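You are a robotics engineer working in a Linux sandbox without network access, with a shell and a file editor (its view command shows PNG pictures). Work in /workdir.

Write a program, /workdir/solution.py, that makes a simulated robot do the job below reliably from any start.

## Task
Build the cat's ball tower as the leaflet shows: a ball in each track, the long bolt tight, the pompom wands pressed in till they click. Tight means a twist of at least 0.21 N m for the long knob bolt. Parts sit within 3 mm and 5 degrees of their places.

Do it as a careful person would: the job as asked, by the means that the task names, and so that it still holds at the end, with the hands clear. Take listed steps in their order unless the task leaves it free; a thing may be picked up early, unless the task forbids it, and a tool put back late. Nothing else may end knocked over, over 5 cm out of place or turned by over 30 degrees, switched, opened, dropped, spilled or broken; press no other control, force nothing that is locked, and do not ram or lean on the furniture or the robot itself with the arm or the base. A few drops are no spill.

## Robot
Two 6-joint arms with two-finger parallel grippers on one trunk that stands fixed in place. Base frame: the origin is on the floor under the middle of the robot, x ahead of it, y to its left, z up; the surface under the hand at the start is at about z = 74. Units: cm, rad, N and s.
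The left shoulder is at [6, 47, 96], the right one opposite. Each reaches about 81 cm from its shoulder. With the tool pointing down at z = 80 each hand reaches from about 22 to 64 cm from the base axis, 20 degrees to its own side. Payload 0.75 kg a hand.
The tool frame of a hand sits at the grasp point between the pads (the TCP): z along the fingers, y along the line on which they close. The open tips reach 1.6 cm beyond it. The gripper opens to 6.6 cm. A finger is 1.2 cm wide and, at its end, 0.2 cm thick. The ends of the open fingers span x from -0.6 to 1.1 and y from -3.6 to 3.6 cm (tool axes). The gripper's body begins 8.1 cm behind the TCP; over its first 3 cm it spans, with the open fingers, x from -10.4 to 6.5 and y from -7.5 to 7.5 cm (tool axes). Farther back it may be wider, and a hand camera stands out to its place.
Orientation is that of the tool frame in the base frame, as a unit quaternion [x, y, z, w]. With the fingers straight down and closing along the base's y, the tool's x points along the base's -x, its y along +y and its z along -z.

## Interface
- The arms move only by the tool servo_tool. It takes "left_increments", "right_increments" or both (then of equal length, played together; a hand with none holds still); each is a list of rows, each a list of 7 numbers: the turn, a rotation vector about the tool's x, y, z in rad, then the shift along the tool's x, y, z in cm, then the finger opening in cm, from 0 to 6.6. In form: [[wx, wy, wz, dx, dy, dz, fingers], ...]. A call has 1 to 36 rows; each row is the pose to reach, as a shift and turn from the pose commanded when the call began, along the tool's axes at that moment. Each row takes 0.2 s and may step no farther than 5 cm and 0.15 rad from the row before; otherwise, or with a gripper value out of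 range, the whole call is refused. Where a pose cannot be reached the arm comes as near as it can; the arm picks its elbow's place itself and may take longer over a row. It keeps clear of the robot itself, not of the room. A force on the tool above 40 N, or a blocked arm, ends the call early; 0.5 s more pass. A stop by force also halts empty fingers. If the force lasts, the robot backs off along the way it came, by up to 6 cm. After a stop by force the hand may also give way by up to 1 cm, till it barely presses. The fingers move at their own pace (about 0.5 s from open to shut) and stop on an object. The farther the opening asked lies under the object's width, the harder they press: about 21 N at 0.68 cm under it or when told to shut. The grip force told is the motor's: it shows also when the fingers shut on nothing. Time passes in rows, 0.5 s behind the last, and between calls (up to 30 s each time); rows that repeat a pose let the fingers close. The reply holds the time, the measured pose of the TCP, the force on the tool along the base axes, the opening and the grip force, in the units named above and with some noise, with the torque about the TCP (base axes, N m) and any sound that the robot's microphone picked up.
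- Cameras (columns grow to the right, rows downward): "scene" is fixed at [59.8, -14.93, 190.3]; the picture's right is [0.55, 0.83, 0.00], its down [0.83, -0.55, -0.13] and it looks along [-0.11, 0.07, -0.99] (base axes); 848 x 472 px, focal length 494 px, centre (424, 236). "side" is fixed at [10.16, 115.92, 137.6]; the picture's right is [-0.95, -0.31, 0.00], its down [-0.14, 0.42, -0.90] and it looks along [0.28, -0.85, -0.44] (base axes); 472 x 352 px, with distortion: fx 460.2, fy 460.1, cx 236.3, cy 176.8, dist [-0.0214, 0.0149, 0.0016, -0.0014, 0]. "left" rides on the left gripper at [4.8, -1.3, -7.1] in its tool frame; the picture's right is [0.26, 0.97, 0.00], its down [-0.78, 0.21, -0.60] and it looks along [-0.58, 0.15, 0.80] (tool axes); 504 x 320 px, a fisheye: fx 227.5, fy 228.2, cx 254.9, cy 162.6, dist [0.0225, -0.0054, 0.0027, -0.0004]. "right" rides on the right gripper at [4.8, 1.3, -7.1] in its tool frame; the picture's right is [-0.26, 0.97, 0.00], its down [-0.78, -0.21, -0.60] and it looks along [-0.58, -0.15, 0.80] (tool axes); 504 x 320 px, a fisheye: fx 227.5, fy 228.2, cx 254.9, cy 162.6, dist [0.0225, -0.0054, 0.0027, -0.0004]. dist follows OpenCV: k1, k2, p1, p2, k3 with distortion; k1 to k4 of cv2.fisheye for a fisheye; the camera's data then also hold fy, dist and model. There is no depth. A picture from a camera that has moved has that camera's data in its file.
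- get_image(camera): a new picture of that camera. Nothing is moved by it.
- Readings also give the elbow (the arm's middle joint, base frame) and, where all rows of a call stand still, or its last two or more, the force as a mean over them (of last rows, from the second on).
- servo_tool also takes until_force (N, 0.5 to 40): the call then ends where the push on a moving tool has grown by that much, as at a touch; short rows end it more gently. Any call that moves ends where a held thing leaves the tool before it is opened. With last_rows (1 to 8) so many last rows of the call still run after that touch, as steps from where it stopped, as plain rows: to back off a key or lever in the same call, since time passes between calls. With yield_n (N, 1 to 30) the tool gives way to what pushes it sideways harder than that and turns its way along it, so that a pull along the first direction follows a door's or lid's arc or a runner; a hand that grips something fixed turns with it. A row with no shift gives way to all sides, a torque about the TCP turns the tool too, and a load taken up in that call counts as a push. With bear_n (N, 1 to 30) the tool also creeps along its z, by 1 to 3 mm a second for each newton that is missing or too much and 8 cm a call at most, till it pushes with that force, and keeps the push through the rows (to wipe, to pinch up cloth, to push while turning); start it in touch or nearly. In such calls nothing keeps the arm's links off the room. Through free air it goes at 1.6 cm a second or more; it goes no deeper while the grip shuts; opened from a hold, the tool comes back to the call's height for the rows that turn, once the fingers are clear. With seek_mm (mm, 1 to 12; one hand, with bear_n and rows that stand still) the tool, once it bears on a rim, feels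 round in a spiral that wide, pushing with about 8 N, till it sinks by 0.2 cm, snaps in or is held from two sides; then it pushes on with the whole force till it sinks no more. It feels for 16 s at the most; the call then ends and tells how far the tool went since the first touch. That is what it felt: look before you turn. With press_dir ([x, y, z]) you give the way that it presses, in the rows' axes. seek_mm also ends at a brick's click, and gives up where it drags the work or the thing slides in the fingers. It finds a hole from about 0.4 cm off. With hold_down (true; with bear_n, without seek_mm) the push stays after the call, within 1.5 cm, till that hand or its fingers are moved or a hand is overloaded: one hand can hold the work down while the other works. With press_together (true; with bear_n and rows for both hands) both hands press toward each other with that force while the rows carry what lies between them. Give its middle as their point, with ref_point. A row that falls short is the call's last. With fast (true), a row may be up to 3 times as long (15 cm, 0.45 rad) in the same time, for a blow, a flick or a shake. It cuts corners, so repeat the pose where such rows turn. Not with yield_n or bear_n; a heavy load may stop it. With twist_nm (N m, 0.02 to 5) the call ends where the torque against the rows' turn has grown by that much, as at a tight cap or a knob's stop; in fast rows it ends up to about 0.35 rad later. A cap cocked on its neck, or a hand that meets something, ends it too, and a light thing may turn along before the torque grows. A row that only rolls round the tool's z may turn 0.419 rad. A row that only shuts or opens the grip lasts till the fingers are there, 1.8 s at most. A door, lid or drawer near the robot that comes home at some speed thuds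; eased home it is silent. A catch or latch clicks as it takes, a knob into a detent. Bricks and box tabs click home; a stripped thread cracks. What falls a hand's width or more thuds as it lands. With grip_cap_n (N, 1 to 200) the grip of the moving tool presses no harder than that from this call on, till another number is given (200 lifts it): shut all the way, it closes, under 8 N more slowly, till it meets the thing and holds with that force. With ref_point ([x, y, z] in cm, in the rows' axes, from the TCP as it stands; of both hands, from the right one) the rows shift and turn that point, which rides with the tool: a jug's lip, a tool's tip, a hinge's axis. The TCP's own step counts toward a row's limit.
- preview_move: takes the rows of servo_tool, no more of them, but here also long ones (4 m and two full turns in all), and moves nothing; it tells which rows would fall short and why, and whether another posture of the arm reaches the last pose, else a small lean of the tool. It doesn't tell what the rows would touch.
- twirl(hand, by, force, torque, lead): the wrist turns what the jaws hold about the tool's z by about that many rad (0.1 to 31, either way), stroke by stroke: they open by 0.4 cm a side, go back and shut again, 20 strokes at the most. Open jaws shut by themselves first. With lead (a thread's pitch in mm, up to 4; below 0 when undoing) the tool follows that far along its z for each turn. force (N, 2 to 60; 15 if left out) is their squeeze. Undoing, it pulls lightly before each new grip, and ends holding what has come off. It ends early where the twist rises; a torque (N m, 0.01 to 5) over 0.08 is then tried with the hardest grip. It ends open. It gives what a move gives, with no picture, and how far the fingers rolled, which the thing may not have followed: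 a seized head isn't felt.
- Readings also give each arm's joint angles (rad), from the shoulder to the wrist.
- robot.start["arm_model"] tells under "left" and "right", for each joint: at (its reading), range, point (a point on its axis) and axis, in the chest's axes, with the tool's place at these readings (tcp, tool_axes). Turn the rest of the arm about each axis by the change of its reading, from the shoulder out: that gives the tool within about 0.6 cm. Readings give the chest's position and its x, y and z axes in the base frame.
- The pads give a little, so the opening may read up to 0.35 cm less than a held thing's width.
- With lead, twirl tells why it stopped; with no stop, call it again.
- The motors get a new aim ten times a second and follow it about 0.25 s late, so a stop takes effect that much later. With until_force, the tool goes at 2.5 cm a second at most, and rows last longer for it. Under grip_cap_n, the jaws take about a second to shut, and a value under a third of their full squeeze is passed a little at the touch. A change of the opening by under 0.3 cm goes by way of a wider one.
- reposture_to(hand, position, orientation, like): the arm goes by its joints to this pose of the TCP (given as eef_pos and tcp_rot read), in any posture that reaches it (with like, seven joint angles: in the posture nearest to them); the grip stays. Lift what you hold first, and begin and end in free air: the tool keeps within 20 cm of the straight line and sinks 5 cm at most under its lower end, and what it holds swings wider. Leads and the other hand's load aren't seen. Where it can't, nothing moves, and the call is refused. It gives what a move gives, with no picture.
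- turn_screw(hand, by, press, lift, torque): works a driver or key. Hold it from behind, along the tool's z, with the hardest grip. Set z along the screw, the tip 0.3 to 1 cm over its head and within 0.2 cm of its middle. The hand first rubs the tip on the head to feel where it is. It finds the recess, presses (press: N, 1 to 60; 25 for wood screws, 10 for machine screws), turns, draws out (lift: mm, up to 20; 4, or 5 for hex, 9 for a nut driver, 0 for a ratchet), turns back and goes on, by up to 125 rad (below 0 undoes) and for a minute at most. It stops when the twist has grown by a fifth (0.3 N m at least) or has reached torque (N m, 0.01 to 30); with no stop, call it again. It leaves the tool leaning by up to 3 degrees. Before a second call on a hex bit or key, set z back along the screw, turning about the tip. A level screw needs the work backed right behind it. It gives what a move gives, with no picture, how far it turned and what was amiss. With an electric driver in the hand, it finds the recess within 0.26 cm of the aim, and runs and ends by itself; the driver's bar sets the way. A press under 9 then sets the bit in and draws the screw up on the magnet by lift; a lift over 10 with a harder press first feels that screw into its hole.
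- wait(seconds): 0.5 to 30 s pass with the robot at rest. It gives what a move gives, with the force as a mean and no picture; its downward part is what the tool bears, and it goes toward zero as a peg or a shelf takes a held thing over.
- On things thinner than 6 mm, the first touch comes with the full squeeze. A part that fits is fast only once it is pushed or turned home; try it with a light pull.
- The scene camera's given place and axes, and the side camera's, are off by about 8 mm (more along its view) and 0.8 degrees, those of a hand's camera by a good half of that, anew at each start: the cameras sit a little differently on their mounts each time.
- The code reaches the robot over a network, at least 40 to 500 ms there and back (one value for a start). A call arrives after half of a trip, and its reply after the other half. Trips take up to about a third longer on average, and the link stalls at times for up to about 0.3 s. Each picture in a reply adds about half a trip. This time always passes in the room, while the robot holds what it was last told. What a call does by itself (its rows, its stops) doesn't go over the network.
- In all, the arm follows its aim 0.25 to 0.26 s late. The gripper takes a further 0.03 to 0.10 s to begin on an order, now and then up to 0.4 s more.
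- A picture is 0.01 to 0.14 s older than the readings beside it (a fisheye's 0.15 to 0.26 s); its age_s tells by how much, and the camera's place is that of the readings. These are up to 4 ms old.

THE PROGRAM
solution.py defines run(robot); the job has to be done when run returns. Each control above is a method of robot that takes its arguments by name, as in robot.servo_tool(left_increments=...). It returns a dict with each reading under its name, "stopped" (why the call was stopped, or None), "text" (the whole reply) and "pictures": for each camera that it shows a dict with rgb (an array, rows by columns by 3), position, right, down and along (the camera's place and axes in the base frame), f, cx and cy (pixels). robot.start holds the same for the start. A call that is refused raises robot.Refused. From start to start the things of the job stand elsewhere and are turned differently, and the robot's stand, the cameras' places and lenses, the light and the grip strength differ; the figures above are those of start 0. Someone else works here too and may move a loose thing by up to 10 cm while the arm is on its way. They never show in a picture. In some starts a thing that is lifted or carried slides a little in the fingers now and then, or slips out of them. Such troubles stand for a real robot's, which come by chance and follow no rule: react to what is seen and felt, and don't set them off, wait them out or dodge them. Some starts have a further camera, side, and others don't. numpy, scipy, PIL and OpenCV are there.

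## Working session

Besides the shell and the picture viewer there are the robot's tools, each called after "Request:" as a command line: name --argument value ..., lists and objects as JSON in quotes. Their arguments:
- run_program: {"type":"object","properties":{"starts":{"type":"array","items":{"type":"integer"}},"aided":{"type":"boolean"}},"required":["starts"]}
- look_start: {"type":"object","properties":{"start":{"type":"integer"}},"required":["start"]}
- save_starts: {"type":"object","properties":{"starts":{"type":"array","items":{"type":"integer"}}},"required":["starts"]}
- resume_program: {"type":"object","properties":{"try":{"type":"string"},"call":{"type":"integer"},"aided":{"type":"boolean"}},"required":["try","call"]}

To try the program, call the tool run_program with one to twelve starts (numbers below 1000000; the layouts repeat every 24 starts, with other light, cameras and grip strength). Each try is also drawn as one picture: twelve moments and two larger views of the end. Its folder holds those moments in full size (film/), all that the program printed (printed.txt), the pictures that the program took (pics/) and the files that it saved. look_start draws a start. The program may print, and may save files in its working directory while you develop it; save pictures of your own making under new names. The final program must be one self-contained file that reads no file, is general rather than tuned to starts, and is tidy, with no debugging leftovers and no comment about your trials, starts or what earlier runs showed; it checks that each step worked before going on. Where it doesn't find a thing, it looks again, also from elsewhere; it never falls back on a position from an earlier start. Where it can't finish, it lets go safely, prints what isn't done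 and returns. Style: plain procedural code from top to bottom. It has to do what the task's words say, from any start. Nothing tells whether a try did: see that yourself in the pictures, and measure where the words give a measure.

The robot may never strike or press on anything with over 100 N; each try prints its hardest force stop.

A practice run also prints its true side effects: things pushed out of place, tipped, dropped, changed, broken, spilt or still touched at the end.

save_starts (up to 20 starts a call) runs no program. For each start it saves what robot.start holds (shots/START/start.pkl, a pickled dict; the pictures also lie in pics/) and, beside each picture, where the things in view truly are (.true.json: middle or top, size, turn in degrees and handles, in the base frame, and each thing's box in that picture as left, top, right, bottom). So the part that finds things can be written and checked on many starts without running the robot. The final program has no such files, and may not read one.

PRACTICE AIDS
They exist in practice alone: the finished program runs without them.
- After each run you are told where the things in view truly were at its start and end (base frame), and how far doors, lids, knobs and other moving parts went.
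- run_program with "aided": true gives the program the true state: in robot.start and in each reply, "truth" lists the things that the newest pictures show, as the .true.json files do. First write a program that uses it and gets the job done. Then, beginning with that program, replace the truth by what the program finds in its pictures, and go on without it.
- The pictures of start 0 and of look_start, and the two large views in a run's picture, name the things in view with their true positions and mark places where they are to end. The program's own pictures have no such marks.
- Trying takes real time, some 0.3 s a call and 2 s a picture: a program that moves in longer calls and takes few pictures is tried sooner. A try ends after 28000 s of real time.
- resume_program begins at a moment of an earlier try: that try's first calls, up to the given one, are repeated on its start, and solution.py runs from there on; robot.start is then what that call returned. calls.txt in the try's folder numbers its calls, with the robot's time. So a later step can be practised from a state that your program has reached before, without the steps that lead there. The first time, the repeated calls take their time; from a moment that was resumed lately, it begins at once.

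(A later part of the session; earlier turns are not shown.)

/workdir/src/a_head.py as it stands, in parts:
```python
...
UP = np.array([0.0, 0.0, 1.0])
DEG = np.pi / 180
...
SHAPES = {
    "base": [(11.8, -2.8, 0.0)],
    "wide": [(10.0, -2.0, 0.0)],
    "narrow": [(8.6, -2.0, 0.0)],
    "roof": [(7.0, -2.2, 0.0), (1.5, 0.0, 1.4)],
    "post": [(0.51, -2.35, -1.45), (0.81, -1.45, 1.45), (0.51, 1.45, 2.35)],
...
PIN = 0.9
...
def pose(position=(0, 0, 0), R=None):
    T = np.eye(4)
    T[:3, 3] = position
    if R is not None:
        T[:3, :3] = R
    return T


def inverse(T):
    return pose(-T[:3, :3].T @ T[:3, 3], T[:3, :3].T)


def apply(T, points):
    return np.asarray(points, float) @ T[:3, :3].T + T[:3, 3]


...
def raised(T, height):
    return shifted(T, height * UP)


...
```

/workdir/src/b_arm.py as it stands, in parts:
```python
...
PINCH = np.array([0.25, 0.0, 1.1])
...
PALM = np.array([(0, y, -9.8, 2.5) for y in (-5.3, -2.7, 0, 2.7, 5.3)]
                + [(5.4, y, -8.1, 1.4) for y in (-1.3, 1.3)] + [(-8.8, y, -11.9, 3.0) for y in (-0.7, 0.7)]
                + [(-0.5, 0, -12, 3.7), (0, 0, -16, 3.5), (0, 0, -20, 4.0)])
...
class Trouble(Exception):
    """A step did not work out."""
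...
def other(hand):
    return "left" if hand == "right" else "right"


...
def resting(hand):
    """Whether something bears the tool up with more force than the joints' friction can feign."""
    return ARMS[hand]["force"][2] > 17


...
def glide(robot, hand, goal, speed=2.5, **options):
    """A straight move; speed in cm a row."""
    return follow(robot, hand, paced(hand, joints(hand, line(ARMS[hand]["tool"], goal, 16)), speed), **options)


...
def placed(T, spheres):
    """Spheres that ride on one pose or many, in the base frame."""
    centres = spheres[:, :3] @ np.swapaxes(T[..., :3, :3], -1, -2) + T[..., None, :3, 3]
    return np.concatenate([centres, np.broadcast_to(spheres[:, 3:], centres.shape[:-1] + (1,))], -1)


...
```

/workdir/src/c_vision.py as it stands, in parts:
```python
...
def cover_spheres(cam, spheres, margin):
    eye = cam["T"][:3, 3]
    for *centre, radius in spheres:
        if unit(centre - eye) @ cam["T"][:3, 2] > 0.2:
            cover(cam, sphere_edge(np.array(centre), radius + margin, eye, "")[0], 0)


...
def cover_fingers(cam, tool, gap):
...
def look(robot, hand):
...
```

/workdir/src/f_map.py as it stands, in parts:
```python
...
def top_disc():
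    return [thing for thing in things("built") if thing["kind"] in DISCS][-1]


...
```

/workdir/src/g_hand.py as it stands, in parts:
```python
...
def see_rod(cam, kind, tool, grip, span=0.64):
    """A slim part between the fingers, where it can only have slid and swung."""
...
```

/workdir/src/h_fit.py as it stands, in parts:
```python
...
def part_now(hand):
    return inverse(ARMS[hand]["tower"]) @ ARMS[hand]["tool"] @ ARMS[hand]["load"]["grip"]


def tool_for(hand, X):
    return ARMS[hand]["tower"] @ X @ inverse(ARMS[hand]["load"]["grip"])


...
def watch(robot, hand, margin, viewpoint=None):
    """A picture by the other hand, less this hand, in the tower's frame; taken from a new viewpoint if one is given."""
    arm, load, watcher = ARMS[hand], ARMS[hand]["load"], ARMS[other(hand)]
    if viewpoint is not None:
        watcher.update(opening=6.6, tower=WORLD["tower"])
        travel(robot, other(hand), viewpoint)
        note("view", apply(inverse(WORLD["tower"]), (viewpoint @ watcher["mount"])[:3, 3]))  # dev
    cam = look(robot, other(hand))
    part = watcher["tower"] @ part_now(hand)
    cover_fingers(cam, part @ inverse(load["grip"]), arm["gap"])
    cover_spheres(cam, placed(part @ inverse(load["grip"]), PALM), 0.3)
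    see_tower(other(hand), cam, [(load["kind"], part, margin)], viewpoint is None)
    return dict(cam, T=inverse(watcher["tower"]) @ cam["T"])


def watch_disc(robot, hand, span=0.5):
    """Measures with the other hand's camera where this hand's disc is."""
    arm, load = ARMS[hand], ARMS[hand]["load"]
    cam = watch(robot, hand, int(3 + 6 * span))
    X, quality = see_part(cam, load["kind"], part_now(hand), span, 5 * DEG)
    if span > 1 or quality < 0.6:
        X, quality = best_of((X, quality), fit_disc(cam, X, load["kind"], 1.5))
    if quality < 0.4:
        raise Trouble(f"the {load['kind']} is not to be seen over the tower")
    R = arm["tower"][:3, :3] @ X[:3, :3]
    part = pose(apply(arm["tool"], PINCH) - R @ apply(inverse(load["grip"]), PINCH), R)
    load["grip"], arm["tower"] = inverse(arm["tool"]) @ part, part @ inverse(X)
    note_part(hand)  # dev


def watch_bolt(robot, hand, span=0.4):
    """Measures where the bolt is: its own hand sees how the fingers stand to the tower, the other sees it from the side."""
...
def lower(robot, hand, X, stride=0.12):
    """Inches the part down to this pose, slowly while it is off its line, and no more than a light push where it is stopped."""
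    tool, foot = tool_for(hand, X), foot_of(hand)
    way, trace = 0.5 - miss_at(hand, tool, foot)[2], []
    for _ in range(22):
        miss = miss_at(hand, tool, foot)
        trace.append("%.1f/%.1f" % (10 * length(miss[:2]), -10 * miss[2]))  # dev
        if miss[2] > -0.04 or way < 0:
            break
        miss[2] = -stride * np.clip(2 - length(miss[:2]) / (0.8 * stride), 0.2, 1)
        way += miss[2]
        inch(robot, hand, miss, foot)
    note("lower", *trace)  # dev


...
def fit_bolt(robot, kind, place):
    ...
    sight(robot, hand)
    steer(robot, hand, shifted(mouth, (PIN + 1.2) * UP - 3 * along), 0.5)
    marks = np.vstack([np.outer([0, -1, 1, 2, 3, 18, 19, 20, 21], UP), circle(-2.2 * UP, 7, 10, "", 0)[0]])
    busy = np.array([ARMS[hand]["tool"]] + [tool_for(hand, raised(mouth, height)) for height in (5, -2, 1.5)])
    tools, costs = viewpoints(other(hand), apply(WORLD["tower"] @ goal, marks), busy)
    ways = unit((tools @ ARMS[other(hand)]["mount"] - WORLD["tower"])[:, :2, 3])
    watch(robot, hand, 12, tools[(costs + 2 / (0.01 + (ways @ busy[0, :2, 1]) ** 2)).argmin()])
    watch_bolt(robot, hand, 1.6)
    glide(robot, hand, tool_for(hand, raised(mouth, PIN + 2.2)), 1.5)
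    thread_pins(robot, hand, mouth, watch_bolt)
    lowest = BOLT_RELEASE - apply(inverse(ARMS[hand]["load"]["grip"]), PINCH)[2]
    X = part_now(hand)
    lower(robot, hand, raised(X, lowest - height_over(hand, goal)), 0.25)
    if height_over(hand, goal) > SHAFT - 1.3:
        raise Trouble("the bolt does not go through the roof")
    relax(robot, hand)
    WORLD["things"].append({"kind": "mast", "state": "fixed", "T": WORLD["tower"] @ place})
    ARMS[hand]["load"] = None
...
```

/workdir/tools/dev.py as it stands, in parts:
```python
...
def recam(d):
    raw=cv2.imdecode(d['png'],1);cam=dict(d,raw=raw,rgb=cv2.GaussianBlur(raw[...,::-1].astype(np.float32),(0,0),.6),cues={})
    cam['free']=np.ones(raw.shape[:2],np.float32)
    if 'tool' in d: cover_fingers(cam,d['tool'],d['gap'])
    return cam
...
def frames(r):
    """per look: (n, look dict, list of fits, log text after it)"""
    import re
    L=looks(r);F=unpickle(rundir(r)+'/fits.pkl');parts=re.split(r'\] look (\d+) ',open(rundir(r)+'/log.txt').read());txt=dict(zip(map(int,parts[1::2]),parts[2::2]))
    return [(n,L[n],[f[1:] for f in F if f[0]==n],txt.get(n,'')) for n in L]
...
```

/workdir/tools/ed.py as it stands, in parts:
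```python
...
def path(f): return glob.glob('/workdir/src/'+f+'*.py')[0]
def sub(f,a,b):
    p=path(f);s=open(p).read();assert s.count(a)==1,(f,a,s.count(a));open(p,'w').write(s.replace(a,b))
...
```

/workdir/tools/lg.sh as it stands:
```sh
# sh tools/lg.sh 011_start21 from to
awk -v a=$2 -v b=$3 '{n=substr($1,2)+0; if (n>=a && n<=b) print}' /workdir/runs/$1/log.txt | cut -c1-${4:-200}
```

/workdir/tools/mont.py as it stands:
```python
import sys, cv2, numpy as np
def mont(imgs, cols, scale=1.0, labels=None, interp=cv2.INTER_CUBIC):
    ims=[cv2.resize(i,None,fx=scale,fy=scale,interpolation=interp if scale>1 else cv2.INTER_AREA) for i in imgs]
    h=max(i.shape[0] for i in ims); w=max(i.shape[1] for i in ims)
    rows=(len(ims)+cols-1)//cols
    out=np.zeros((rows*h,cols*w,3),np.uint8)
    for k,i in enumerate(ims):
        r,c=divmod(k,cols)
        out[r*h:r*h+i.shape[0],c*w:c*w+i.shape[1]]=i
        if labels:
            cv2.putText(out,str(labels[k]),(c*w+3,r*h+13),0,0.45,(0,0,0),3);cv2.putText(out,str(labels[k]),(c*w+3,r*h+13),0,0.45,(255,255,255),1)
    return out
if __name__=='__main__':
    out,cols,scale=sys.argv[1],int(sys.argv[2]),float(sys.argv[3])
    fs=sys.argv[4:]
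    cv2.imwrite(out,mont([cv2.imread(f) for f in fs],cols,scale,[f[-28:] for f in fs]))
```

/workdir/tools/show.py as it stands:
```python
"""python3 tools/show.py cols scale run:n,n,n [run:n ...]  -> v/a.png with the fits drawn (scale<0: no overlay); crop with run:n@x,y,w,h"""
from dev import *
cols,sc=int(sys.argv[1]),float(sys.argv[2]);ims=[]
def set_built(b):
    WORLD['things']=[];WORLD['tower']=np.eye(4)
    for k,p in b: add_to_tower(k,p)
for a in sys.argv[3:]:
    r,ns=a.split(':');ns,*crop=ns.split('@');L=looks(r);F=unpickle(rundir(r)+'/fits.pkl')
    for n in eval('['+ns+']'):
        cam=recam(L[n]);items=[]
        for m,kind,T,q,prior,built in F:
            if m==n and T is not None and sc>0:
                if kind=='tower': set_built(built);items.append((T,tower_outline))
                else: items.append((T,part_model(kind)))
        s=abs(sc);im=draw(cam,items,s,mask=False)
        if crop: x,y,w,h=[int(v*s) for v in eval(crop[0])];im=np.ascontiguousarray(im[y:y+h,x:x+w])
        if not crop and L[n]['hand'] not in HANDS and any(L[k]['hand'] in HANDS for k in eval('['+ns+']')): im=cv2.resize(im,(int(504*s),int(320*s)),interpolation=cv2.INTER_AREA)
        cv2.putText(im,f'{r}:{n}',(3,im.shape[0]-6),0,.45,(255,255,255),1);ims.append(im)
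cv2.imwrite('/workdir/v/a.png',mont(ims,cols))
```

```bash
cd /workdir && python3 tools/show.py 2 1.3 015_52:182,184 && cat src/c_vision.py | sed -n 1,421p | grep -n "^def " 
```

```text
3:def project(cam, points):
22:def ray(cam, pixel):
28:def at_height(cam, pixel, z):
33:def camera(picture):
42:def sample(image, pixels):
49:def cue(cam, name):
84:def circle(centre, radius, count, cue_name, reach):
89:def sphere_edge(centre, radius, eye, cue_name):
97:def pierces(eye, points, cylinder, before=np.inf):
111:def only(edge, keep):
115:def cylinder_edges(cylinder, others, eye, cue_name):
142:def hole_places(kind):
146:def outline(kind, eye, holes=()):
178:def in_picture(cam, T, edge):
190:def edges_for(cam, T, model):
194:def match(cam, T, model, shifts, width):
213:def grid(span, step, heights=(0.0,)):
218:def search(cam, T, model, span, step, heights=(0.0,)):
223:def edge_strength(cam, pixels, normals):
234:def agreement(cam, T, model, shifts):
245:def find_edges(cam, T, model, reach, lenience):
276:def fit(cam, T, model, spread, prior=None, reaches=(8, 5, 3, 2), lenience=0.7):
300:def best_of(*fits):
304:def turn_to_holes(cam, T, kind):
317:def fit_disc(cam, guess, kind, span):
334:def nominal_mount(hand):
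340:def finger_edges(gap):
354:def find_mount(cam, hand, gap):
362:def cover(cam, points, margin=2):
370:def cover_spheres(cam, spheres, margin):
377:def cover_part(cam, kind, T, margin=2):
385:def cover_arm(cam, hand, margin):
390:def cover_fingers(cam, tool, gap):
400:def look(robot, hand):
410:def level_hand(hand, cam, T):
```

View /workdir/v/a.png

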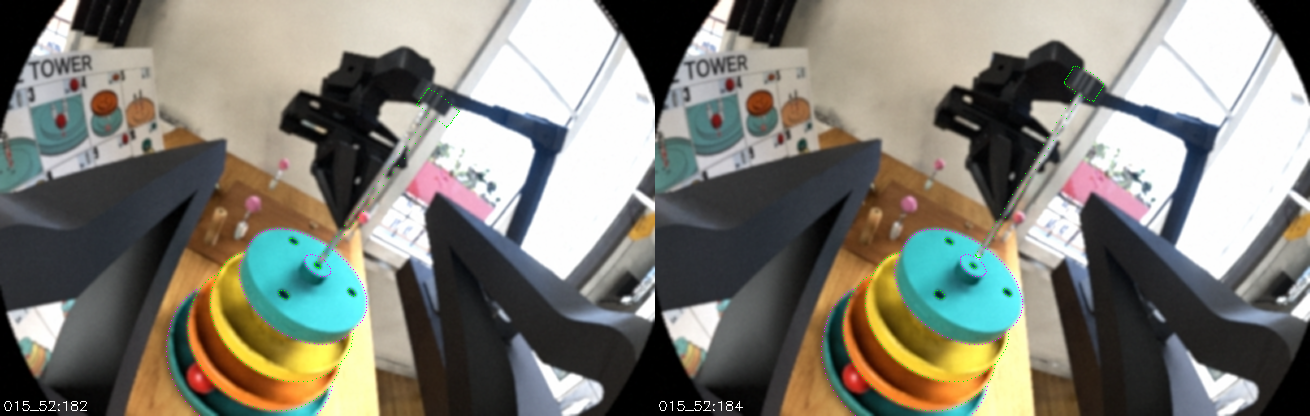

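```bash
cd /workdir && sed -n 33,303p src/c_vision.py; sed -n 362,421p src/c_vision.py
```

```text
def camera(picture):
    axes = np.array([picture["right"], picture["down"], picture["along"]], float).T
    K = np.array([[picture["f"], 0, picture["cx"]], [0, picture.get("fy", picture["f"]), picture["cy"]], [0, 0, 1]], float)
    rgb = np.asarray(picture["rgb"]).astype(np.float32)
    return {"T": pose(picture["position"], Rotation.from_matrix(axes).as_matrix()), "K": K,
            "dist": np.array(picture.get("dist", np.zeros(5)), float), "model": picture.get("model"),
            "rgb": cv2.GaussianBlur(rgb, (0, 0), 0.6), "free": np.ones(rgb.shape[:2], np.float32), "cues": {}}


def sample(image, pixels):
    pixels = np.asarray(pixels, np.float32)
    flat = pixels.reshape(-1, pixels.shape[-2], 2)
    values = cv2.remap(image, flat[..., 0], flat[..., 1], cv2.INTER_LINEAR)
    return values.reshape(pixels.shape[:-1] + image.shape[2:])


def cue(cam, name):
    """A picture that is higher on one kind of surface than beside it, by about 1 or more."""
    if name not in cam["cues"]:
        r, g, b = np.moveaxis(cam["rgb"], -1, 0)
        total = r + g + b + 25
        if name == "teal":
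            value = np.clip((g - r) / total, -0.1, 0.2) / 0.12
        elif name == "orange":
            value = np.maximum(1.5 * r - g - 0.5 * b - 1.5 * np.maximum(r + b - 2.5 * g, 0), 0) / total ** 0.5 / 1.6
        elif name == "yellow":
            value = (2 * g - b - r) / total / 0.1
        elif name == "red":
            value = np.maximum(r - g - 1.5 * np.maximum(g - b, 0), 0) / total / 0.15
        elif name == "pink":
            value = np.minimum(r - g, 1.5 * (b - g) + 0.3 * (r - g)) / total / 0.1
        elif name == "white":
            value = np.minimum(np.minimum(r, g), b) / (total + 40) / 0.07
        elif name == "steel":
            value = (cam["rgb"].min(2) + 10) / (cam["rgb"].max(2) + 30) / 0.2
        elif name == "dark":
            value = -np.log(cam["rgb"].max(2) + 40) / 0.45
        elif name == "bright":
            value = np.log(total) / 0.15
        else:
            value = 0 * total
        cam["cues"][name] = value.astype(np.float32)
    return cam["cues"][name]


# ---------------------------------------------------------------- outlines
# An outline is a list of edges (points, tangents, outward directions, cue, farthest search in cm).

COLOURS = {"base": "teal", "wide": "orange", "narrow": "yellow", "roof": "teal"}


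def circle(centre, radius, count, cue_name, reach):
    out = level(np.arange(count) * 2 * np.pi / count)
    return np.asarray(centre) + radius * out, np.cross(UP, out), out, cue_name, reach


def sphere_edge(centre, radius, eye, cue_name):
    distance = length(eye - centre)
    toward = (eye - centre) / distance
    out = level(np.arange(32) * np.pi / 16) @ swing(UP, toward).T
    sine = min(radius / distance, 0.99)
    return centre + radius * (sine * toward + np.sqrt(1 - sine ** 2) * out), np.cross(toward, out), out, cue_name, radius


def pierces(eye, points, cylinder, before=np.inf):
    """Which sight lines through the points meet the cylinder, up to so many times the point's distance."""
    radius, bottom, top = cylinder
    way = points - eye
    a = np.maximum((way[:, :2] ** 2).sum(1), 1e-12)
    b = way[:, :2] @ eye[:2]
    square = b * b - a * (eye[:2] @ eye[:2] - radius ** 2)
    root = np.sqrt(np.maximum(square, 0))
    rise = np.where(np.abs(way[:, 2]) < 1e-9, 1e-9, way[:, 2])
    ends = np.sort([(bottom - eye[2]) / rise, (top - eye[2]) / rise], 0)
    enter = np.maximum(np.maximum((-b - root) / a, ends[0]), 0)
    return (square > 0) & (enter < np.minimum(np.minimum((-b + root) / a, ends[1]), before))


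def only(edge, keep):
    return edge[0][keep], edge[1][keep], edge[2][keep], edge[3], edge[4]


def cylinder_edges(cylinder, others, eye, cue_name):
    """One of a part's cylinders: its share of the part's contour, and its edges inside that contour."""
    radius, bottom, top = cylinder
    count = 96 if radius > 3 else 28
    out = level(np.arange(count) * 2 * np.pi / count)
    side_seen = out @ eye > radius
    pieces = []
    for z, sign in ((top, 1), (bottom, -1)):
        end_seen = sign * (eye[2] - z) > 0
        rim = out[side_seen | end_seen]
        pieces.append((radius * rim + z * UP, np.cross(UP, rim), rim + sign * UP, (side_seen & end_seen)[side_seen | end_seen]))
    if length(eye[:2]) > radius:
        count = int(min(24, max(2, (top - bottom) / (0.6 if radius > 3 else 0.15))))
        heights = bottom + (top - bottom) * (np.arange(count)[:, None] + 0.5) / count
        for sign in (-1, 1):
            limb = np.tile(level(bearing(eye) + sign * np.arccos(radius / length(eye[:2]))), (count, 1))
            pieces.append((radius * limb + heights * UP, np.tile(UP, (count, 1)), limb, np.zeros(count, bool)))
    points, tangents, outward, inner = (np.concatenate(part) for part in zip(*pieces))
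    seen = np.ones(len(points), bool)
    for other in others:
        if other is not cylinder:
            seen &= ~pierces(eye, points, other, 0.999)
            inner |= pierces(eye, points, other)
    return [only((points, tangents, outward, cue_name, min(radius, 1.5)), seen & ~inner),
            only((points, tangents, outward, "any", 0.12), seen & inner)]


def hole_places(kind):
    return level(np.arange(3) * 2 * np.pi / 3) * (-WAND_RING if kind == "roof" else POST_RING)


def outline(kind, eye, holes=()):
    """The edges that a part shows to an eye, both in the part's own frame."""
    shape = SHAPES[kind]
    if kind == "ball":
        return [sphere_edge(np.zeros(3), BALL, eye, "red")]
    if kind == "post":
        return [edge for cylinder in shape for edge in cylinder_edges(cylinder, shape, eye, "white")]
    if kind == "wand":
        pompom = sphere_edge(POMPOM_HEIGHT * UP, POMPOM, eye, "pink")
        return [edge for cylinder in shape[:2] for edge in cylinder_edges(cylinder, shape, eye, "white")] + [pompom]
    if kind == "bolt":
        return [cylinder_edges(cylinder, shape, eye, name)[0] for cylinder, name in zip(shape, ("steel", "dark"))]
    if kind == "shaft":
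        return [cylinder_edges(cylinder, SHAPES["bolt"], eye, "steel")[0] for cylinder in shape]
    if kind == "thread":
        return cylinder_edges(shape[0], SHAPES["bolt"], eye, "steel")[:1] + outline("bolt", eye)
    if kind == "knob":
        return cylinder_edges(shape[0], [], eye, "dark")
    if kind == "tube":
        return cylinder_edges(shape[0], [], eye, "bright") + [circle(0 * UP, 0.38, 10, "dark", 0.4)]
    radius, bottom, _ = shape[0]
    edges = cylinder_edges((radius, bottom + BEVEL, -BEVEL), shape[1:], eye, COLOURS[kind])[:1]
    if kind == "roof":
        radius, _, top = shape[1]
        edges += [circle(top * UP, radius, 28, "bright", 0.5), circle((top - 0.05) * UP, 0.38, 10, "dark", 0.4)]
    else:
        points, tangents, outward, *rest = circle(0 * UP, radius - RIM, 48, "bright", 0.2)
        edges += [circle(0 * UP, HUB[kind], 64, "bright", 0.8), circle(-0.05 * UP, 0.38, 10, "dark", 0.4),
                  (points, tangents, -outward, *rest)]
    return edges + [circle(hole_places(kind)[i] - 0.05 * UP, 0.52, 12, "dark", 0.5) for i in holes]


def in_picture(cam, T, edge):
    """An edge's pixels, its outward normals there and the pixels per cm."""
    pixels = project(cam, apply(T, edge[0]))
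    along = unit(project(cam, apply(T, edge[0] + 0.01 * edge[1])) - pixels)
    sight = edge[0] - apply(inverse(T), cam["T"][:3, 3])
    across = unit(np.cross(edge[1], sight))
    across *= np.sign((across * edge[2]).sum(1))[:, None]
    normals = np.stack([along[:, 1], -along[:, 0]], 1)
    scale = ((project(cam, apply(T, edge[0] + 0.01 * across)) - pixels) * normals).sum(1) / 0.01
    return pixels, normals * np.sign(scale)[:, None], np.abs(scale)


def edges_for(cam, T, model):
    return [edge for edge in model(apply(inverse(T), cam["T"][:3, 3])) if len(edge[0])]


def match(cam, T, model, shifts, width):
    """How well the outline sits on the picture, from -1 to 1, for each of these shifts of the part."""
    total, seen, count = 0.0, 0.0, 0
    for edge in edges_for(cam, T, model):
        if edge[3] == "any":
            continue
        if len(shifts) > 200:
            edge = only(edge, slice(None, None, 2))
        _, normals, scale = in_picture(cam, T, edge)
        offset = normals * np.clip(scale * min(width, 0.6 * edge[4]), 1.3, 7)[:, None]
        pixels = project(cam, apply(T, edge[0]) + shifts[:, None])
        image = cue(cam, edge[3])
        free = (sample(cam["free"], pixels + offset) > 0.99) & (sample(cam["free"], pixels - offset) > 0.99)
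        total = total + (free * np.clip(sample(image, pixels - offset) - sample(image, pixels + offset), -1, 1)).sum(1)
        seen = seen + free.sum(1)
        count += len(normals)
    return total / (seen + 0.1 * count + 1e-9)


def grid(span, step, heights=(0.0,)):
    line = np.arange(-round(span / step), round(span / step) + 1) * step
    return np.stack(np.meshgrid(line, line, heights), -1).reshape(-1, 3)


def search(cam, T, model, span, step, heights=(0.0,)):
    shifts = grid(span, step, heights)
    return shifted(T, shifts[match(cam, T, model, shifts, step).argmax()])


def edge_strength(cam, pixels, normals):
    """How steeply the colour changes along these normals, and how surely, from 0 to 1, an edge runs across them."""
    if "slopes" not in cam["cues"]:
        colour = cv2.GaussianBlur(cam["rgb"], (0, 0), 0.6) @ np.float32([[0.33, 1.2, 0.4], [0.33, -1.2, 0.4], [0.33, 0, -0.8]])
        cam["cues"]["slopes"] = [cv2.Scharr(colour, cv2.CV_32F, *order, scale=1 / 32) for order in ((1, 0), (0, 1))]
    across, down = (sample(image, pixels) for image in cam["cues"]["slopes"])
    x, y = normals[..., :1], normals[..., 1:]
    steep = length(across * x + down * y)
    return steep, np.clip((1.2 * steep - 1.5 * length(down * x - across * y)) / (steep + 1.5), 0, 1)


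def agreement(cam, T, model, shifts):
    """Like match, but only for exact hits, and whatever the colours on either side of the edges are."""
    total, seen = 0.0, 10.0
    for edge in edges_for(cam, T, model):
        pixels = project(cam, apply(T, edge[0]) + shifts[:, None])
        steep, straight = edge_strength(cam, pixels, in_picture(cam, T, edge)[1])
        free = sample(cam["free"], pixels) > 0.99
        total, seen = total + (free * straight * steep / (steep + 5)).sum(1), seen + free.sum(1)
    return total / seen


def find_edges(cam, T, model, reach, lenience):
    """For each outline point in view: the point, the pixel where its edge is, the normal and the edge's clearness.

    An edge that runs the right way but lacks the expected colours counts as much as the lenience says.
    """
    found = []
    steps = np.arange(-reach - 1.5, reach + 1.51, 0.5)
    for edge in edges_for(cam, T, model):
        if edge[3] == "any" and not lenience:
            continue
        pixels, normals, scale = in_picture(cam, T, edge)
        line = pixels[:, None] + normals[:, None] * steps[:, None]
        inner, outer = line - 1.5 * normals[:, None], line + 1.5 * normals[:, None]
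        free = (sample(cam["free"], inner) > 0.99) & (sample(cam["free"], outer) > 0.99)
        steep, straight = edge_strength(cam, line, normals[:, None])
        steep = ndimage.gaussian_filter1d(steep, 0.8, axis=1)
        image = cue(cam, edge[3])
        coloured = np.clip((sample(image, inner) - sample(image, outer)) * 2 - 0.3, 0, 1)
        clearness = straight * np.maximum(coloured, lenience) if lenience else coloured
        clearness = clearness * free * (steep == ndimage.maximum_filter1d(steep, 7, axis=1))
        clearness *= np.abs(steps) <= np.clip(scale * edge[4], 1.5, reach)[:, None]
        best = (clearness * (steep + 1) ** 0.2 * (1 - 0.35 * (steps / reach) ** 2))[:, 1:-1].argmax(1) + 1
        rows = np.arange(len(best))
        before, top, after = (steep[rows, best + k] for k in (-1, 0, 1))
        between_steps = np.clip(0.25 * (after - before) / np.maximum(2 * top - before - after, 1e-6), -0.25, 0.25)
        hit = line[rows, best] + normals * between_steps[:, None]
        expected = np.full(len(rows), 0.5 if edge[3] == "any" else 1.0)
        found.append([part[free[:, len(steps) // 2]] for part in (edge[0], hit, normals, clearness[rows, best], expected)])
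    return [np.concatenate(part) for part in zip(*found)]


def fit(cam, T, model, spread, prior=None, reaches=(8, 5, 3, 2), lenience=0.7):
    """Pulls a part's pose onto its edges in a picture. Gives the pose and the share of edges met.

    The spread says how far the pose may stray from the prior: six deviations, or the inverse of their covariance.
    """
    prior = T if prior is None else prior
    stiffness = np.diag(1 / np.asarray(spread, float) ** 2) if np.ndim(spread) == 1 else spread
    for reach in reaches:
        points, hits, normals, clearness, expected = find_edges(cam, T, model, reach, lenience)
        if len(points) < 8:
            return T, 0.0
        for softness in (2.0, 1.3, 1.0, 1.0):
            world = apply(T, points)
            pixels = project(cam, world)
            miss = ((pixels - hits) * normals).sum(1)
            slope = ((project(cam, world + 0.01 * np.eye(3)[:, None]) - pixels) * normals).sum(2).T / 0.01
            jacobian = np.hstack([slope, np.cross(world - T[:3, 3], slope)])
            weight = clearness / (1 + (miss / ((0.4 + 0.25 * reach) * softness)) ** 2) ** 2 / (0.5 * reach) ** 2
            pull = stiffness @ step_to(prior, T) + jacobian.T @ (weight * miss)
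            T = nudged(T, -np.linalg.solve(stiffness + jacobian.T @ (weight[:, None] * jacobian), pull))
    met = np.minimum(clearness * (1 + lenience), 1) * (np.abs(miss) < 1.2)
    return T, float(met.sum() / (expected.sum() + 3))


def best_of(*fits):
    return max(fits, key=lambda pair: pair[1])


def cover(cam, points, margin=2):
    """Marks as hidden what lies behind the convex hull of these points."""
    hull = cv2.convexHull(np.round(np.clip(project(cam, points), -3000, 3000)).astype(np.int32))
    cv2.fillConvexPoly(cam["free"], hull, 0.0)
    if margin:
        cv2.polylines(cam["free"], [hull], True, 0.0, 2 * margin)


def cover_spheres(cam, spheres, margin):
    eye = cam["T"][:3, 3]
    for *centre, radius in spheres:
        if unit(centre - eye) @ cam["T"][:3, 2] > 0.2:
            cover(cam, sphere_edge(np.array(centre), radius + margin, eye, "")[0], 0)


def cover_part(cam, kind, T, margin=2):
    for radius, bottom, top in SHAPES[kind]:
        heights = np.linspace(bottom, top, 2 + int((top - bottom) / 3.5))
        rings = [apply(T, circle(z * UP, radius, 48, "", 0)[0]) for z in heights]
        for lower, upper in zip(rings, rings[1:]):
            cover(cam, np.vstack([lower, upper]), margin)


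def cover_arm(cam, hand, margin):
    tool, gap = ARMS[hand]["tool"], ARMS[hand]["gap"]
    cover_spheres(cam, np.vstack([placed(tool, hand_spheres(gap)), link_spheres(hand, tool)]), margin)


def cover_fingers(cam, tool, gap):
    for side in (-1, 1):
        rings = [[(x, side * (gap / 2 + y), z) for x in np.linspace(x0, x1, 4) for y in np.linspace(y0, y1, 3)]
                 for z, x0, x1, y0, y1 in FINGER]
        for near, far in zip(rings, rings[1:]):
            cover(cam, apply(tool, near + far), 1)
    rows, columns = np.indices(cam["free"].shape)
    cam["free"][np.hypot(columns - cam["K"][0, 2], rows - cam["K"][1, 2]) > 1.085 * cam["K"][0, 0]] = 0


def look(robot, hand):
    arm = ARMS[hand]
    cam = camera(listen(robot.get_image(camera=hand))["pictures"][hand])
    arm["tool"] = pose(arm["tool"][:3, 3], arm["tilt"] @ (cam["T"] @ inverse(nominal_mount(hand)))[:3, :3])
    cam["T"] = arm["tool"] @ arm["mount"]
    cover_fingers(cam, arm["tool"], arm["gap"])
    keep_look(cam, hand)  # dev
    return cam


def level_hand(hand, cam, T):
    """Corrects a hand's tilt, and its picture's, by a disc in it that lies level. Gives that disc's corrected pose."""
    arm, turn = ARMS[hand], swing(T[:3, 2], UP)
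    T = inverse(cam["T"]) @ T
    arm["tilt"] = turn @ arm["tilt"]
    for name in ("tool", "command"):
        arm[name] = pose(arm[name][:3, 3], turn @ arm[name][:3, :3])
    cam["T"] = arm["tool"] @ arm["mount"]
    note("  tilt", hand, rotvec(arm["tilt"]) / DEG)  # dev
    return cam["T"] @ T
```

```bash
cd /workdir && cat > tools/t.py <<'E'
from dev import *
def cases(r):
    F=frames(r);out=[]
    for (n0,L0,f0,t0),(n,L,f,t) in zip(F,F[1:]):
        if any(x[0]=='bolt' for x in f) and any(x[0]=='tower' for x in f) and any(x[0]=='tower' for x in f0) and L0['hand']!=L['hand'] and 'tool' in L0:
            tw0=[x for x in f0 if x[0]=='tower'][0][1];tw=[x for x in f if x[0]=='tower'][0][1];b=[x for x in f if x[0]=='bolt'][0]
            out.append((n,L,tw@inverse(tw0)@L0['tool'],L0['gap'],tw,b))
    return out
for r in sorted(glob.glob('runs/015_*')):
    if not os.path.isdir(r): continue
    C=cases(r)
    if not C: continue
    res=[]
    for n,L,tool,gap,tw,b in C[:14]:
        row=[]
        for mode in (0,1):
            cam=recam(L)
            if mode==0: cover_fingers(cam,tool,gap);cover_spheres(cam,placed(tool,PALM),.3)
            else: cover_spheres(cam,placed(tool,np.array([[*PINCH,1.0]])),0)
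            T,q=see_rod(cam,'bolt',tool,inverse(tool)@b[3],.64)
            g=inverse(tool)@T;row+=[np.arctan2(-g[0,2],-g[2,2])/DEG,apply(inverse(g),PINCH)[2],q]
        res.append(row)
    res=np.array(res);print(r,C[0][0])
    for k in (0,3): print('  sw',np.round(res[:,k],1),'\n     z',np.round(res[:,k+1],1),'q %.2f %.2f'%(res[:,k+2].min(),res[:,k+2].mean()))
E
OMP_NUM_THREADS=1 python3 tools/t.py; cat /tmp/f1.txt
```

```text
Traceback (most recent call last):
  File "/workdir/tools/t.py", line 20, in <module>
    T,q=see_rod(cam,'bolt',tool,inverse(tool)@b[3],.64)
                                ~~~~~~~~~~~~~^~~~~
ValueError: matmul: Input operand 1 does not have enough dimensions (has 0, gufunc core with signature (n?,k),(k,m?)->(n?,m?) requires 1)
```

```bash
cd /workdir && sed -i "s/ and 'tool' in L0:/ and 'tool' in L0 and 'tool' in L:/" tools/t.py && OMP_NUM_THREADS=1 python3 tools/t.py; cat /tmp/f1.txt
```

```text
runs/015_start49 166
  sw [58.8 58.8 58.8] 
     z [-14.6 -14.3 -14.4] q 0.63 0.71
  sw [58.8 58.8 58.8] 
     z [-14.6 -14.3 -14.4] q 0.62 0.71
runs/015_start52 180
  sw [56.  56.6 57.1 57.  56.7 51.7 56.5 56.1 51.3 55.  56.9 51.2 51.8 56.8] 
     z [-14.  -13.3 -14.  -13.5 -14.  -14.1 -13.7 -14.1 -14.6 -14.2 -13.8 -14.4 -14.1 -13.6] q 0.56 0.64
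  sw [55.7 56.5 56.1 56.7 56.8 56.1 56.3 56.  56.5 56.  55.8 56.2 56.5 56.6] 
     z [-13.8 -13.3 -13.9 -13.5 -14.  -14.  -13.8 -14.  -13.8 -13.9 -13.9 -14.3 -13.9 -13.6] q 0.56 0.62
runs/015_start53 176
  sw [64.1 64.5 64.6] 
     z [-14.1 -14.  -14.4] q 0.60 0.65
  sw [64.1 64.5 64.5] 
     z [-14.1 -14.  -14.4] q 0.60 0.64
runs/015_start56 203
  sw [62.7 62.6 62.4] 
     z [-13.9 -14.  -13.9] q 0.57 0.60
  sw [62.7 62.6 62.4] 
     z [-13.9 -14.  -13.9] q 0.56 0.59
runs/015_start57 221
  sw [67.2 66.5 65.9 66.6 66.6 65.1] 
     z [-14.3 -14.6 -15.2 -14.5 -14.2 -15.1] q 0.63 0.68
  sw [67.2 66.5 65.9 66.6 66.7 65.1] 
     z [-14.3 -14.5 -15.2 -14.5 -14.2 -15.1] q 0.61 0.65
runs/015_start66 168
  sw [62.2 55.6 52.3 48.2 54.6 56.2 56.5 53.6 55.9 55.7] 
     z [-14.3 -14.6 -16.3 -15.5 -14.1 -14.6 -14.2 -14.1 -14.1 -14. ] q 0.39 0.59
  sw [55.3 58.2 57.1 57.8 56.3 56.6 56.6 56.3 56.2 56.4] 
     z [-13.9 -15.9 -15.7 -15.6 -14.  -14.  -14.1 -14.  -14.  -14. ] q 0.43 0.56
```

```bash
cd /workdir && python3 tools/show.py 4 3 015_52:182,184,186,188@215,140,90,80 015_52:182,184,186,188@290,30,90,80; cat /tmp/f1.txt;  grep -a -E "TROUBLE|STATE 1[5-9]|stroke" /tmp/fake/1/log.txt | cut -c1-150 | tail -22
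```

```text
(no output)
```

View /workdir/v/a.png

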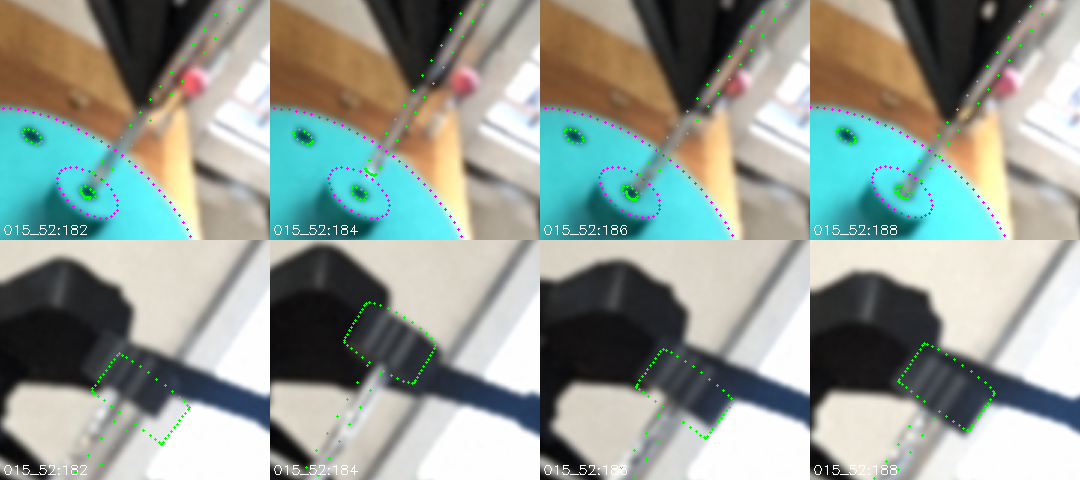

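```bash
cd /workdir && cat tools/ed.py | head -30; python3 - <<'E'
import sys;sys.path.insert(0,'tools')
from ed import *
sub('h','''    cam = look(robot, other(hand))
    part = watcher["tower"] @ part_now(hand)
''','''    cam = look(robot, other(hand))
    part, free = watcher["tower"] @ part_now(hand), cam["free"].copy()
''')
sub('h','''    return dict(cam, T=inverse(watcher["tower"]) @ cam["T"])
''','''    return dict(cam, T=inverse(watcher["tower"]) @ cam["T"], free=free if load["kind"] == "bolt" else cam["free"])
''')
sub('h','A picture by the other hand, less this hand, in','A picture of this hand\'s part by the other hand, in')
sub('h','''    cam = watch(robot, hand, int(3 + 6 * span))
    T, quality = see_rod(dict(cam, T=arm["tower"] @ cam["T"]), "bolt", arm["tool"], load["grip"], span)
    if quality < 0.4:
        raise Trouble("the bolt is not to be seen over the tower")
    load["grip"] = inverse(arm["tool"]) @ T
''','''    cam = watch(robot, hand, int(3 + 6 * span))
    hole = apply(top_disc()["place"], SHAPES["roof"][1][2] * UP)
    cover_spheres(cam, [(*apply(inverse(arm["tower"]) @ arm["tool"], PINCH), 1.0), (*hole, 0.5)], 0)
    T, quality = see_rod(dict(cam, T=arm["tower"] @ cam["T"]), "bolt", arm["tool"], load["grip"], span)
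    if quality < 0.35:
        raise Trouble("the bolt is not to be seen over the tower")
    grip = inverse(arm["tool"]) @ T
    if apply(part_now(hand), SHAPES["bolt"][0][1] * UP)[2] < hole[2] + 1.0:
        # So near the hole the tip cannot be told from it, and the bolt counts as not having slid.
        grip = grip @ pose(UP * (apply(inverse(grip), PINCH) - apply(inverse(load["grip"]), PINCH)))
    load["grip"] = grip
''')
sub('h','''    glide(robot, hand, tool_for(hand, raised(mouth, PIN + 2.2)), 1.5)
''','''    glide(robot, hand, tool_for(hand, raised(mouth, PIN + 2.0)), 1.5)
    watch_bolt(robot, hand, 0.64)
''')
E
cat /tmp/f1.txt;  grep -a -E "TROUBLE|STATE 1[5-9]|stroke" /tmp/fake/1/log.txt | cut -c1-150 | tail -22; ps aux | grep fake | head -3
```

```text
"""helpers: sub(file, old, new), redo(file, name, text) replaces a top-level function, cut(file, name)"""
import re,glob
def path(f): return glob.glob('/workdir/src/'+f+'*.py')[0]
def sub(f,a,b):
    p=path(f);s=open(p).read();assert s.count(a)==1,(f,a,s.count(a));open(p,'w').write(s.replace(a,b))
def redo(f,name,text):
    p=path(f);s=open(p).read();m=re.search(r'^def %s\(.*?(?=^\S|\Z)'%name,s,re.S|re.M);assert m,name
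    open(p,'w').write(s[:m.start()]+(text.strip('\n')+'\n\n\n' if text else '')+s[m.end():])
def cut(f,name): redo(f,name,'')
agent    10037  0.0  0.0   7696  3264 ?        S    07:08   0:00 timeout 560 python3 tools/fake.py 1
agent    10165  0.0  0.0   4320  2604 ?        S    07:10   0:00 grep fake
```

```bash
cd /workdir && python3 - <<'E'
import sys;sys.path.insert(0,'tools')
from ed import *
sub('h','if miss[2] > -0.04 or way < 0:','if miss[2] > -0.04 or way < 0 or resting(hand):')
E
sh tools/lg.sh 015_start57 30 44 170 | grep -v tilt; sh tools/lg.sh 015_start61 266 275 170 | grep -v tilt; sh tools/lg.sh 015_start69 110 119 170 | grep -v tilt; sh tools/lg.sh 015_start70 480 489 170| grep -v tilt
```

```text
[30 81s] trim [-0.11  0.14 -0.26  0.1  -0.1  -0.  ]
[31 81s] look 14 right
[31 81s]   fit post q 0.67 [59.16 -8.35 74.8 ] axis [-0.53  0.85 -0.03] [ 0.   -0.05  0.06  0.08  0.05  0.17]
[33 85s] trim [-0.34 -0.33 -0.67 -0.86  0.94  0.14]
[34 86s] trim [-0.26 -0.28 -0.63 -0.71  0.72  0.08]
[35 87s] trim [-0.23 -0.25 -0.61 -0.42  0.48 -0.22]
[36 88s] trim [-0.21 -0.24 -0.6  -0.32  0.42 -0.21]
[37 88s] look 15 right
[37 88s]   fit post q 0.66 [59.36 -8.37 74.76] axis [-0.47  0.88 -0.02] [ 0.2  -0.02 -0.04  0.39  0.2  -3.59]
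[39 92s] trim [-0.18 -0.26 -0.56 -0.69  0.36  0.11]
[40 93s] trim [-0.1  -0.23 -0.63 -0.88  0.48  0.09]
[41 94s] trim [-0.08 -0.23 -0.64 -1.05  0.6  -0.08]
[42 95s] trim [-0.06 -0.24 -0.66 -1.26  0.91 -0.28]
[43 96s] TROUBLE the fingers do not get to the post 
[267 426s] look 79 scene
[267 426s]   fit tower q 0.8 [ 46.84 -26.07  76.37] axis [0.01 0.01 1.  ] 
[267 426s] survey {'base': [], 'wide': [], 'narrow': [87], 'roof': [91], 'ball': [91, 91], 'wand': [93, 92, 92], 'bolt': [72], 'post': [93, 93, 93, 90]} 0
[267 426s] pick post left [38.22 14.94 75.12] 6.07 lean 90.0 z 1.05 lying
[269 434s] look 80 left
[269 434s]   fit post q 0.87 [38.79 15.76 75.87] axis [-0.47 -0.88  0.02] [-0.18 -0.17  0.74 -0.86  0.45 -1.84]
[269 434s]   fit post q 0.87 [38.79 15.76 75.87] axis [-0.47 -0.88  0.02] [ 0.57  0.83  0.74 -0.86  0.45 -1.84]
[270 436s] trim [-0.05  0.14 -0.1   0.4  -0.18 -0.55]
[271 436s] look 81 left
[271 436s]   fit post q 0.9 [38.84 15.72 75.72] axis [-0.47 -0.88  0.02] [ 0.05 -0.05 -0.15 -0.03  0.02 -0.14]
[273 440s] trim [-0.09  0.12 -0.68  0.35  0.13  0.22]
[274 440s] look 82 left
[274 440s]   fit post q 0.82 [38.95 15.74 75.69] axis [-0.47 -0.88  0.02] [ 0.11  0.02 -0.03  0.14 -0.07 -0.  ]
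[275 442s] trim [-0.15  0.32 -0.73  0.47  0.3   0.06]
[275 442s] TROUBLE the fingers do not get to the post 
[111 179s] look 29 scene
[111 179s]   fit tower q 0.87 [ 52.19 -15.37  77.14] axis [-0.01 -0.    1.  ] 
[111 179s] survey {'base': [], 'wide': [73], 'narrow': [84], 'roof': [82], 'ball': [91, 91, 91], 'wand': [92, 90, 78], 'bolt': [82], 'post': [93, 93, 93, 93, 90, 89, 89]}
[111 179s]   rank [69.04  9.36 76.71] left 100 100
[111 179s]   rank [42.49 39.19 76.71] left 100 100
[111 179s] pick post left [30.68  5.1  75.29] 5.94 lean 90.0 z -1.05 lying
[113 187s] look 30 left
[113 187s]   fit post q 0.86 [31.44  5.46 74.61] axis [-0.35 -0.94 -0.02] [ 0.02 -0.14 -0.68  0.84 -0.33  4.93]
[113 187s]   fit post q 0.86 [31.44  5.46 74.61] axis [-0.35 -0.94 -0.02] [ 0.77  0.36 -0.68  0.84 -0.33  4.93]
[114 189s] trim [-0.18 -0.09 -0.15  0.4   0.04 -0.02]
[115 189s] look 31 left
[115 189s]   fit post q 0.87 [31.52  5.38 74.67] axis [-0.34 -0.94  0.  ] [ 0.07 -0.08  0.06 -1.18  0.43  0.14]
[116 192s] trim [-0.12  0.1  -0.83  0.13 -0.01 -0.33]
[117 192s] look 32 left
[117 192s]   fit post q 0.87 [31.51  5.23 74.65] axis [-0.34 -0.94 -0.  ] [-0.   -0.15 -0.02  0.29 -0.1   0.15]
[119 196s] trim [-0.22  0.12 -0.83  0.28  0.49 -0.27]
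[119 196s] TROUBLE the fingers do not get to the post 
[480 804s] look 144 right
[480 804s]   fit tower q 0.86 [ 52.53 -20.96  76.83] axis [0.   0.01 1.  ] [ 0.02 -0.   -0.05 -0.47  0.13 -0.09]
[480 804s]   fit post q 0.81 [-1.21  2.1  11.6 ] axis [-0.02 -0.    1.  ] [-0.01  0.02  0.1   0.23 -1.31 -0.02]
[480 804s]   fit post q 0.72 [-1.39  2.11 11.91] axis [-0.02 -0.    1.  ] [-0.19  0.03 -0.49  0.13 -1.21  0.02]
[480 804s] seat post [-0.01  0.02  0.1 ] 0.06 1.33 0.81
[480 804s] STATE 12
[482 809s] look 145 scene
[482 809s]   fit tower q 0.86 [ 52.46 -20.9   77.67] axis [-0.01  0.01  1.  ] 
[482 809s] survey {'base': [], 'wide': [], 'narrow': [], 'roof': [90], 'ball': [84], 'wand': [93, 92, 90], 'bolt': [75], 'post': [93]} 0
[482 809s] pick post left [46.39 26.63 75.13] 6.81 lean 105.0 z -1.05 lying
[484 815s] look 146 left
[484 815s]   fit post q 0.85 [46.42 26.75 74.98] axis [-0.78  0.63 -0.02] [ 0.03  0.12 -0.15 -0.54 -0.62  3.5 ]
[484 815s]   fit post q 0.85 [46.42 26.75 74.98] axis [-0.78  0.63 -0.02] [ 0.03  0.12 -0.15 -0.54 -0.62  3.5 ]
[485 818s] trim [-0.08  0.03 -0.02  0.35  0.2  -0.07]
[486 818s] look 147 left
[486 818s]   fit post q 0.91 [46.25 26.67 74.98] axis [-0.78  0.63 -0.02] [-0.17 -0.08 -0.   -0.09 -0.11  0.17]
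[487 820s] trim [-0.12  0.31 -0.8   0.62  0.07  0.2 ]
[488 820s] look 148 left
[488 820s]   fit post q 0.89 [46.19 26.69 74.91] axis [-0.78  0.63 -0.03] [-0.06  0.02 -0.06 -0.37 -0.46 -0.13]
[489 821s] trim [-0.19  0.33 -0.85  0.55  0.11  0.22]
[489 821s] TROUBLE the fingers do not get to the post 
```

```bash
cd /workdir && python3 tools/show.py 4 1.3 015_57:14,15@140,20,220,190 015_61:81,82@140,20,220,190 015_69:31,32@140,20,220,190 015_70:147,148@140,20,220,190
```

```text
(no output)
```

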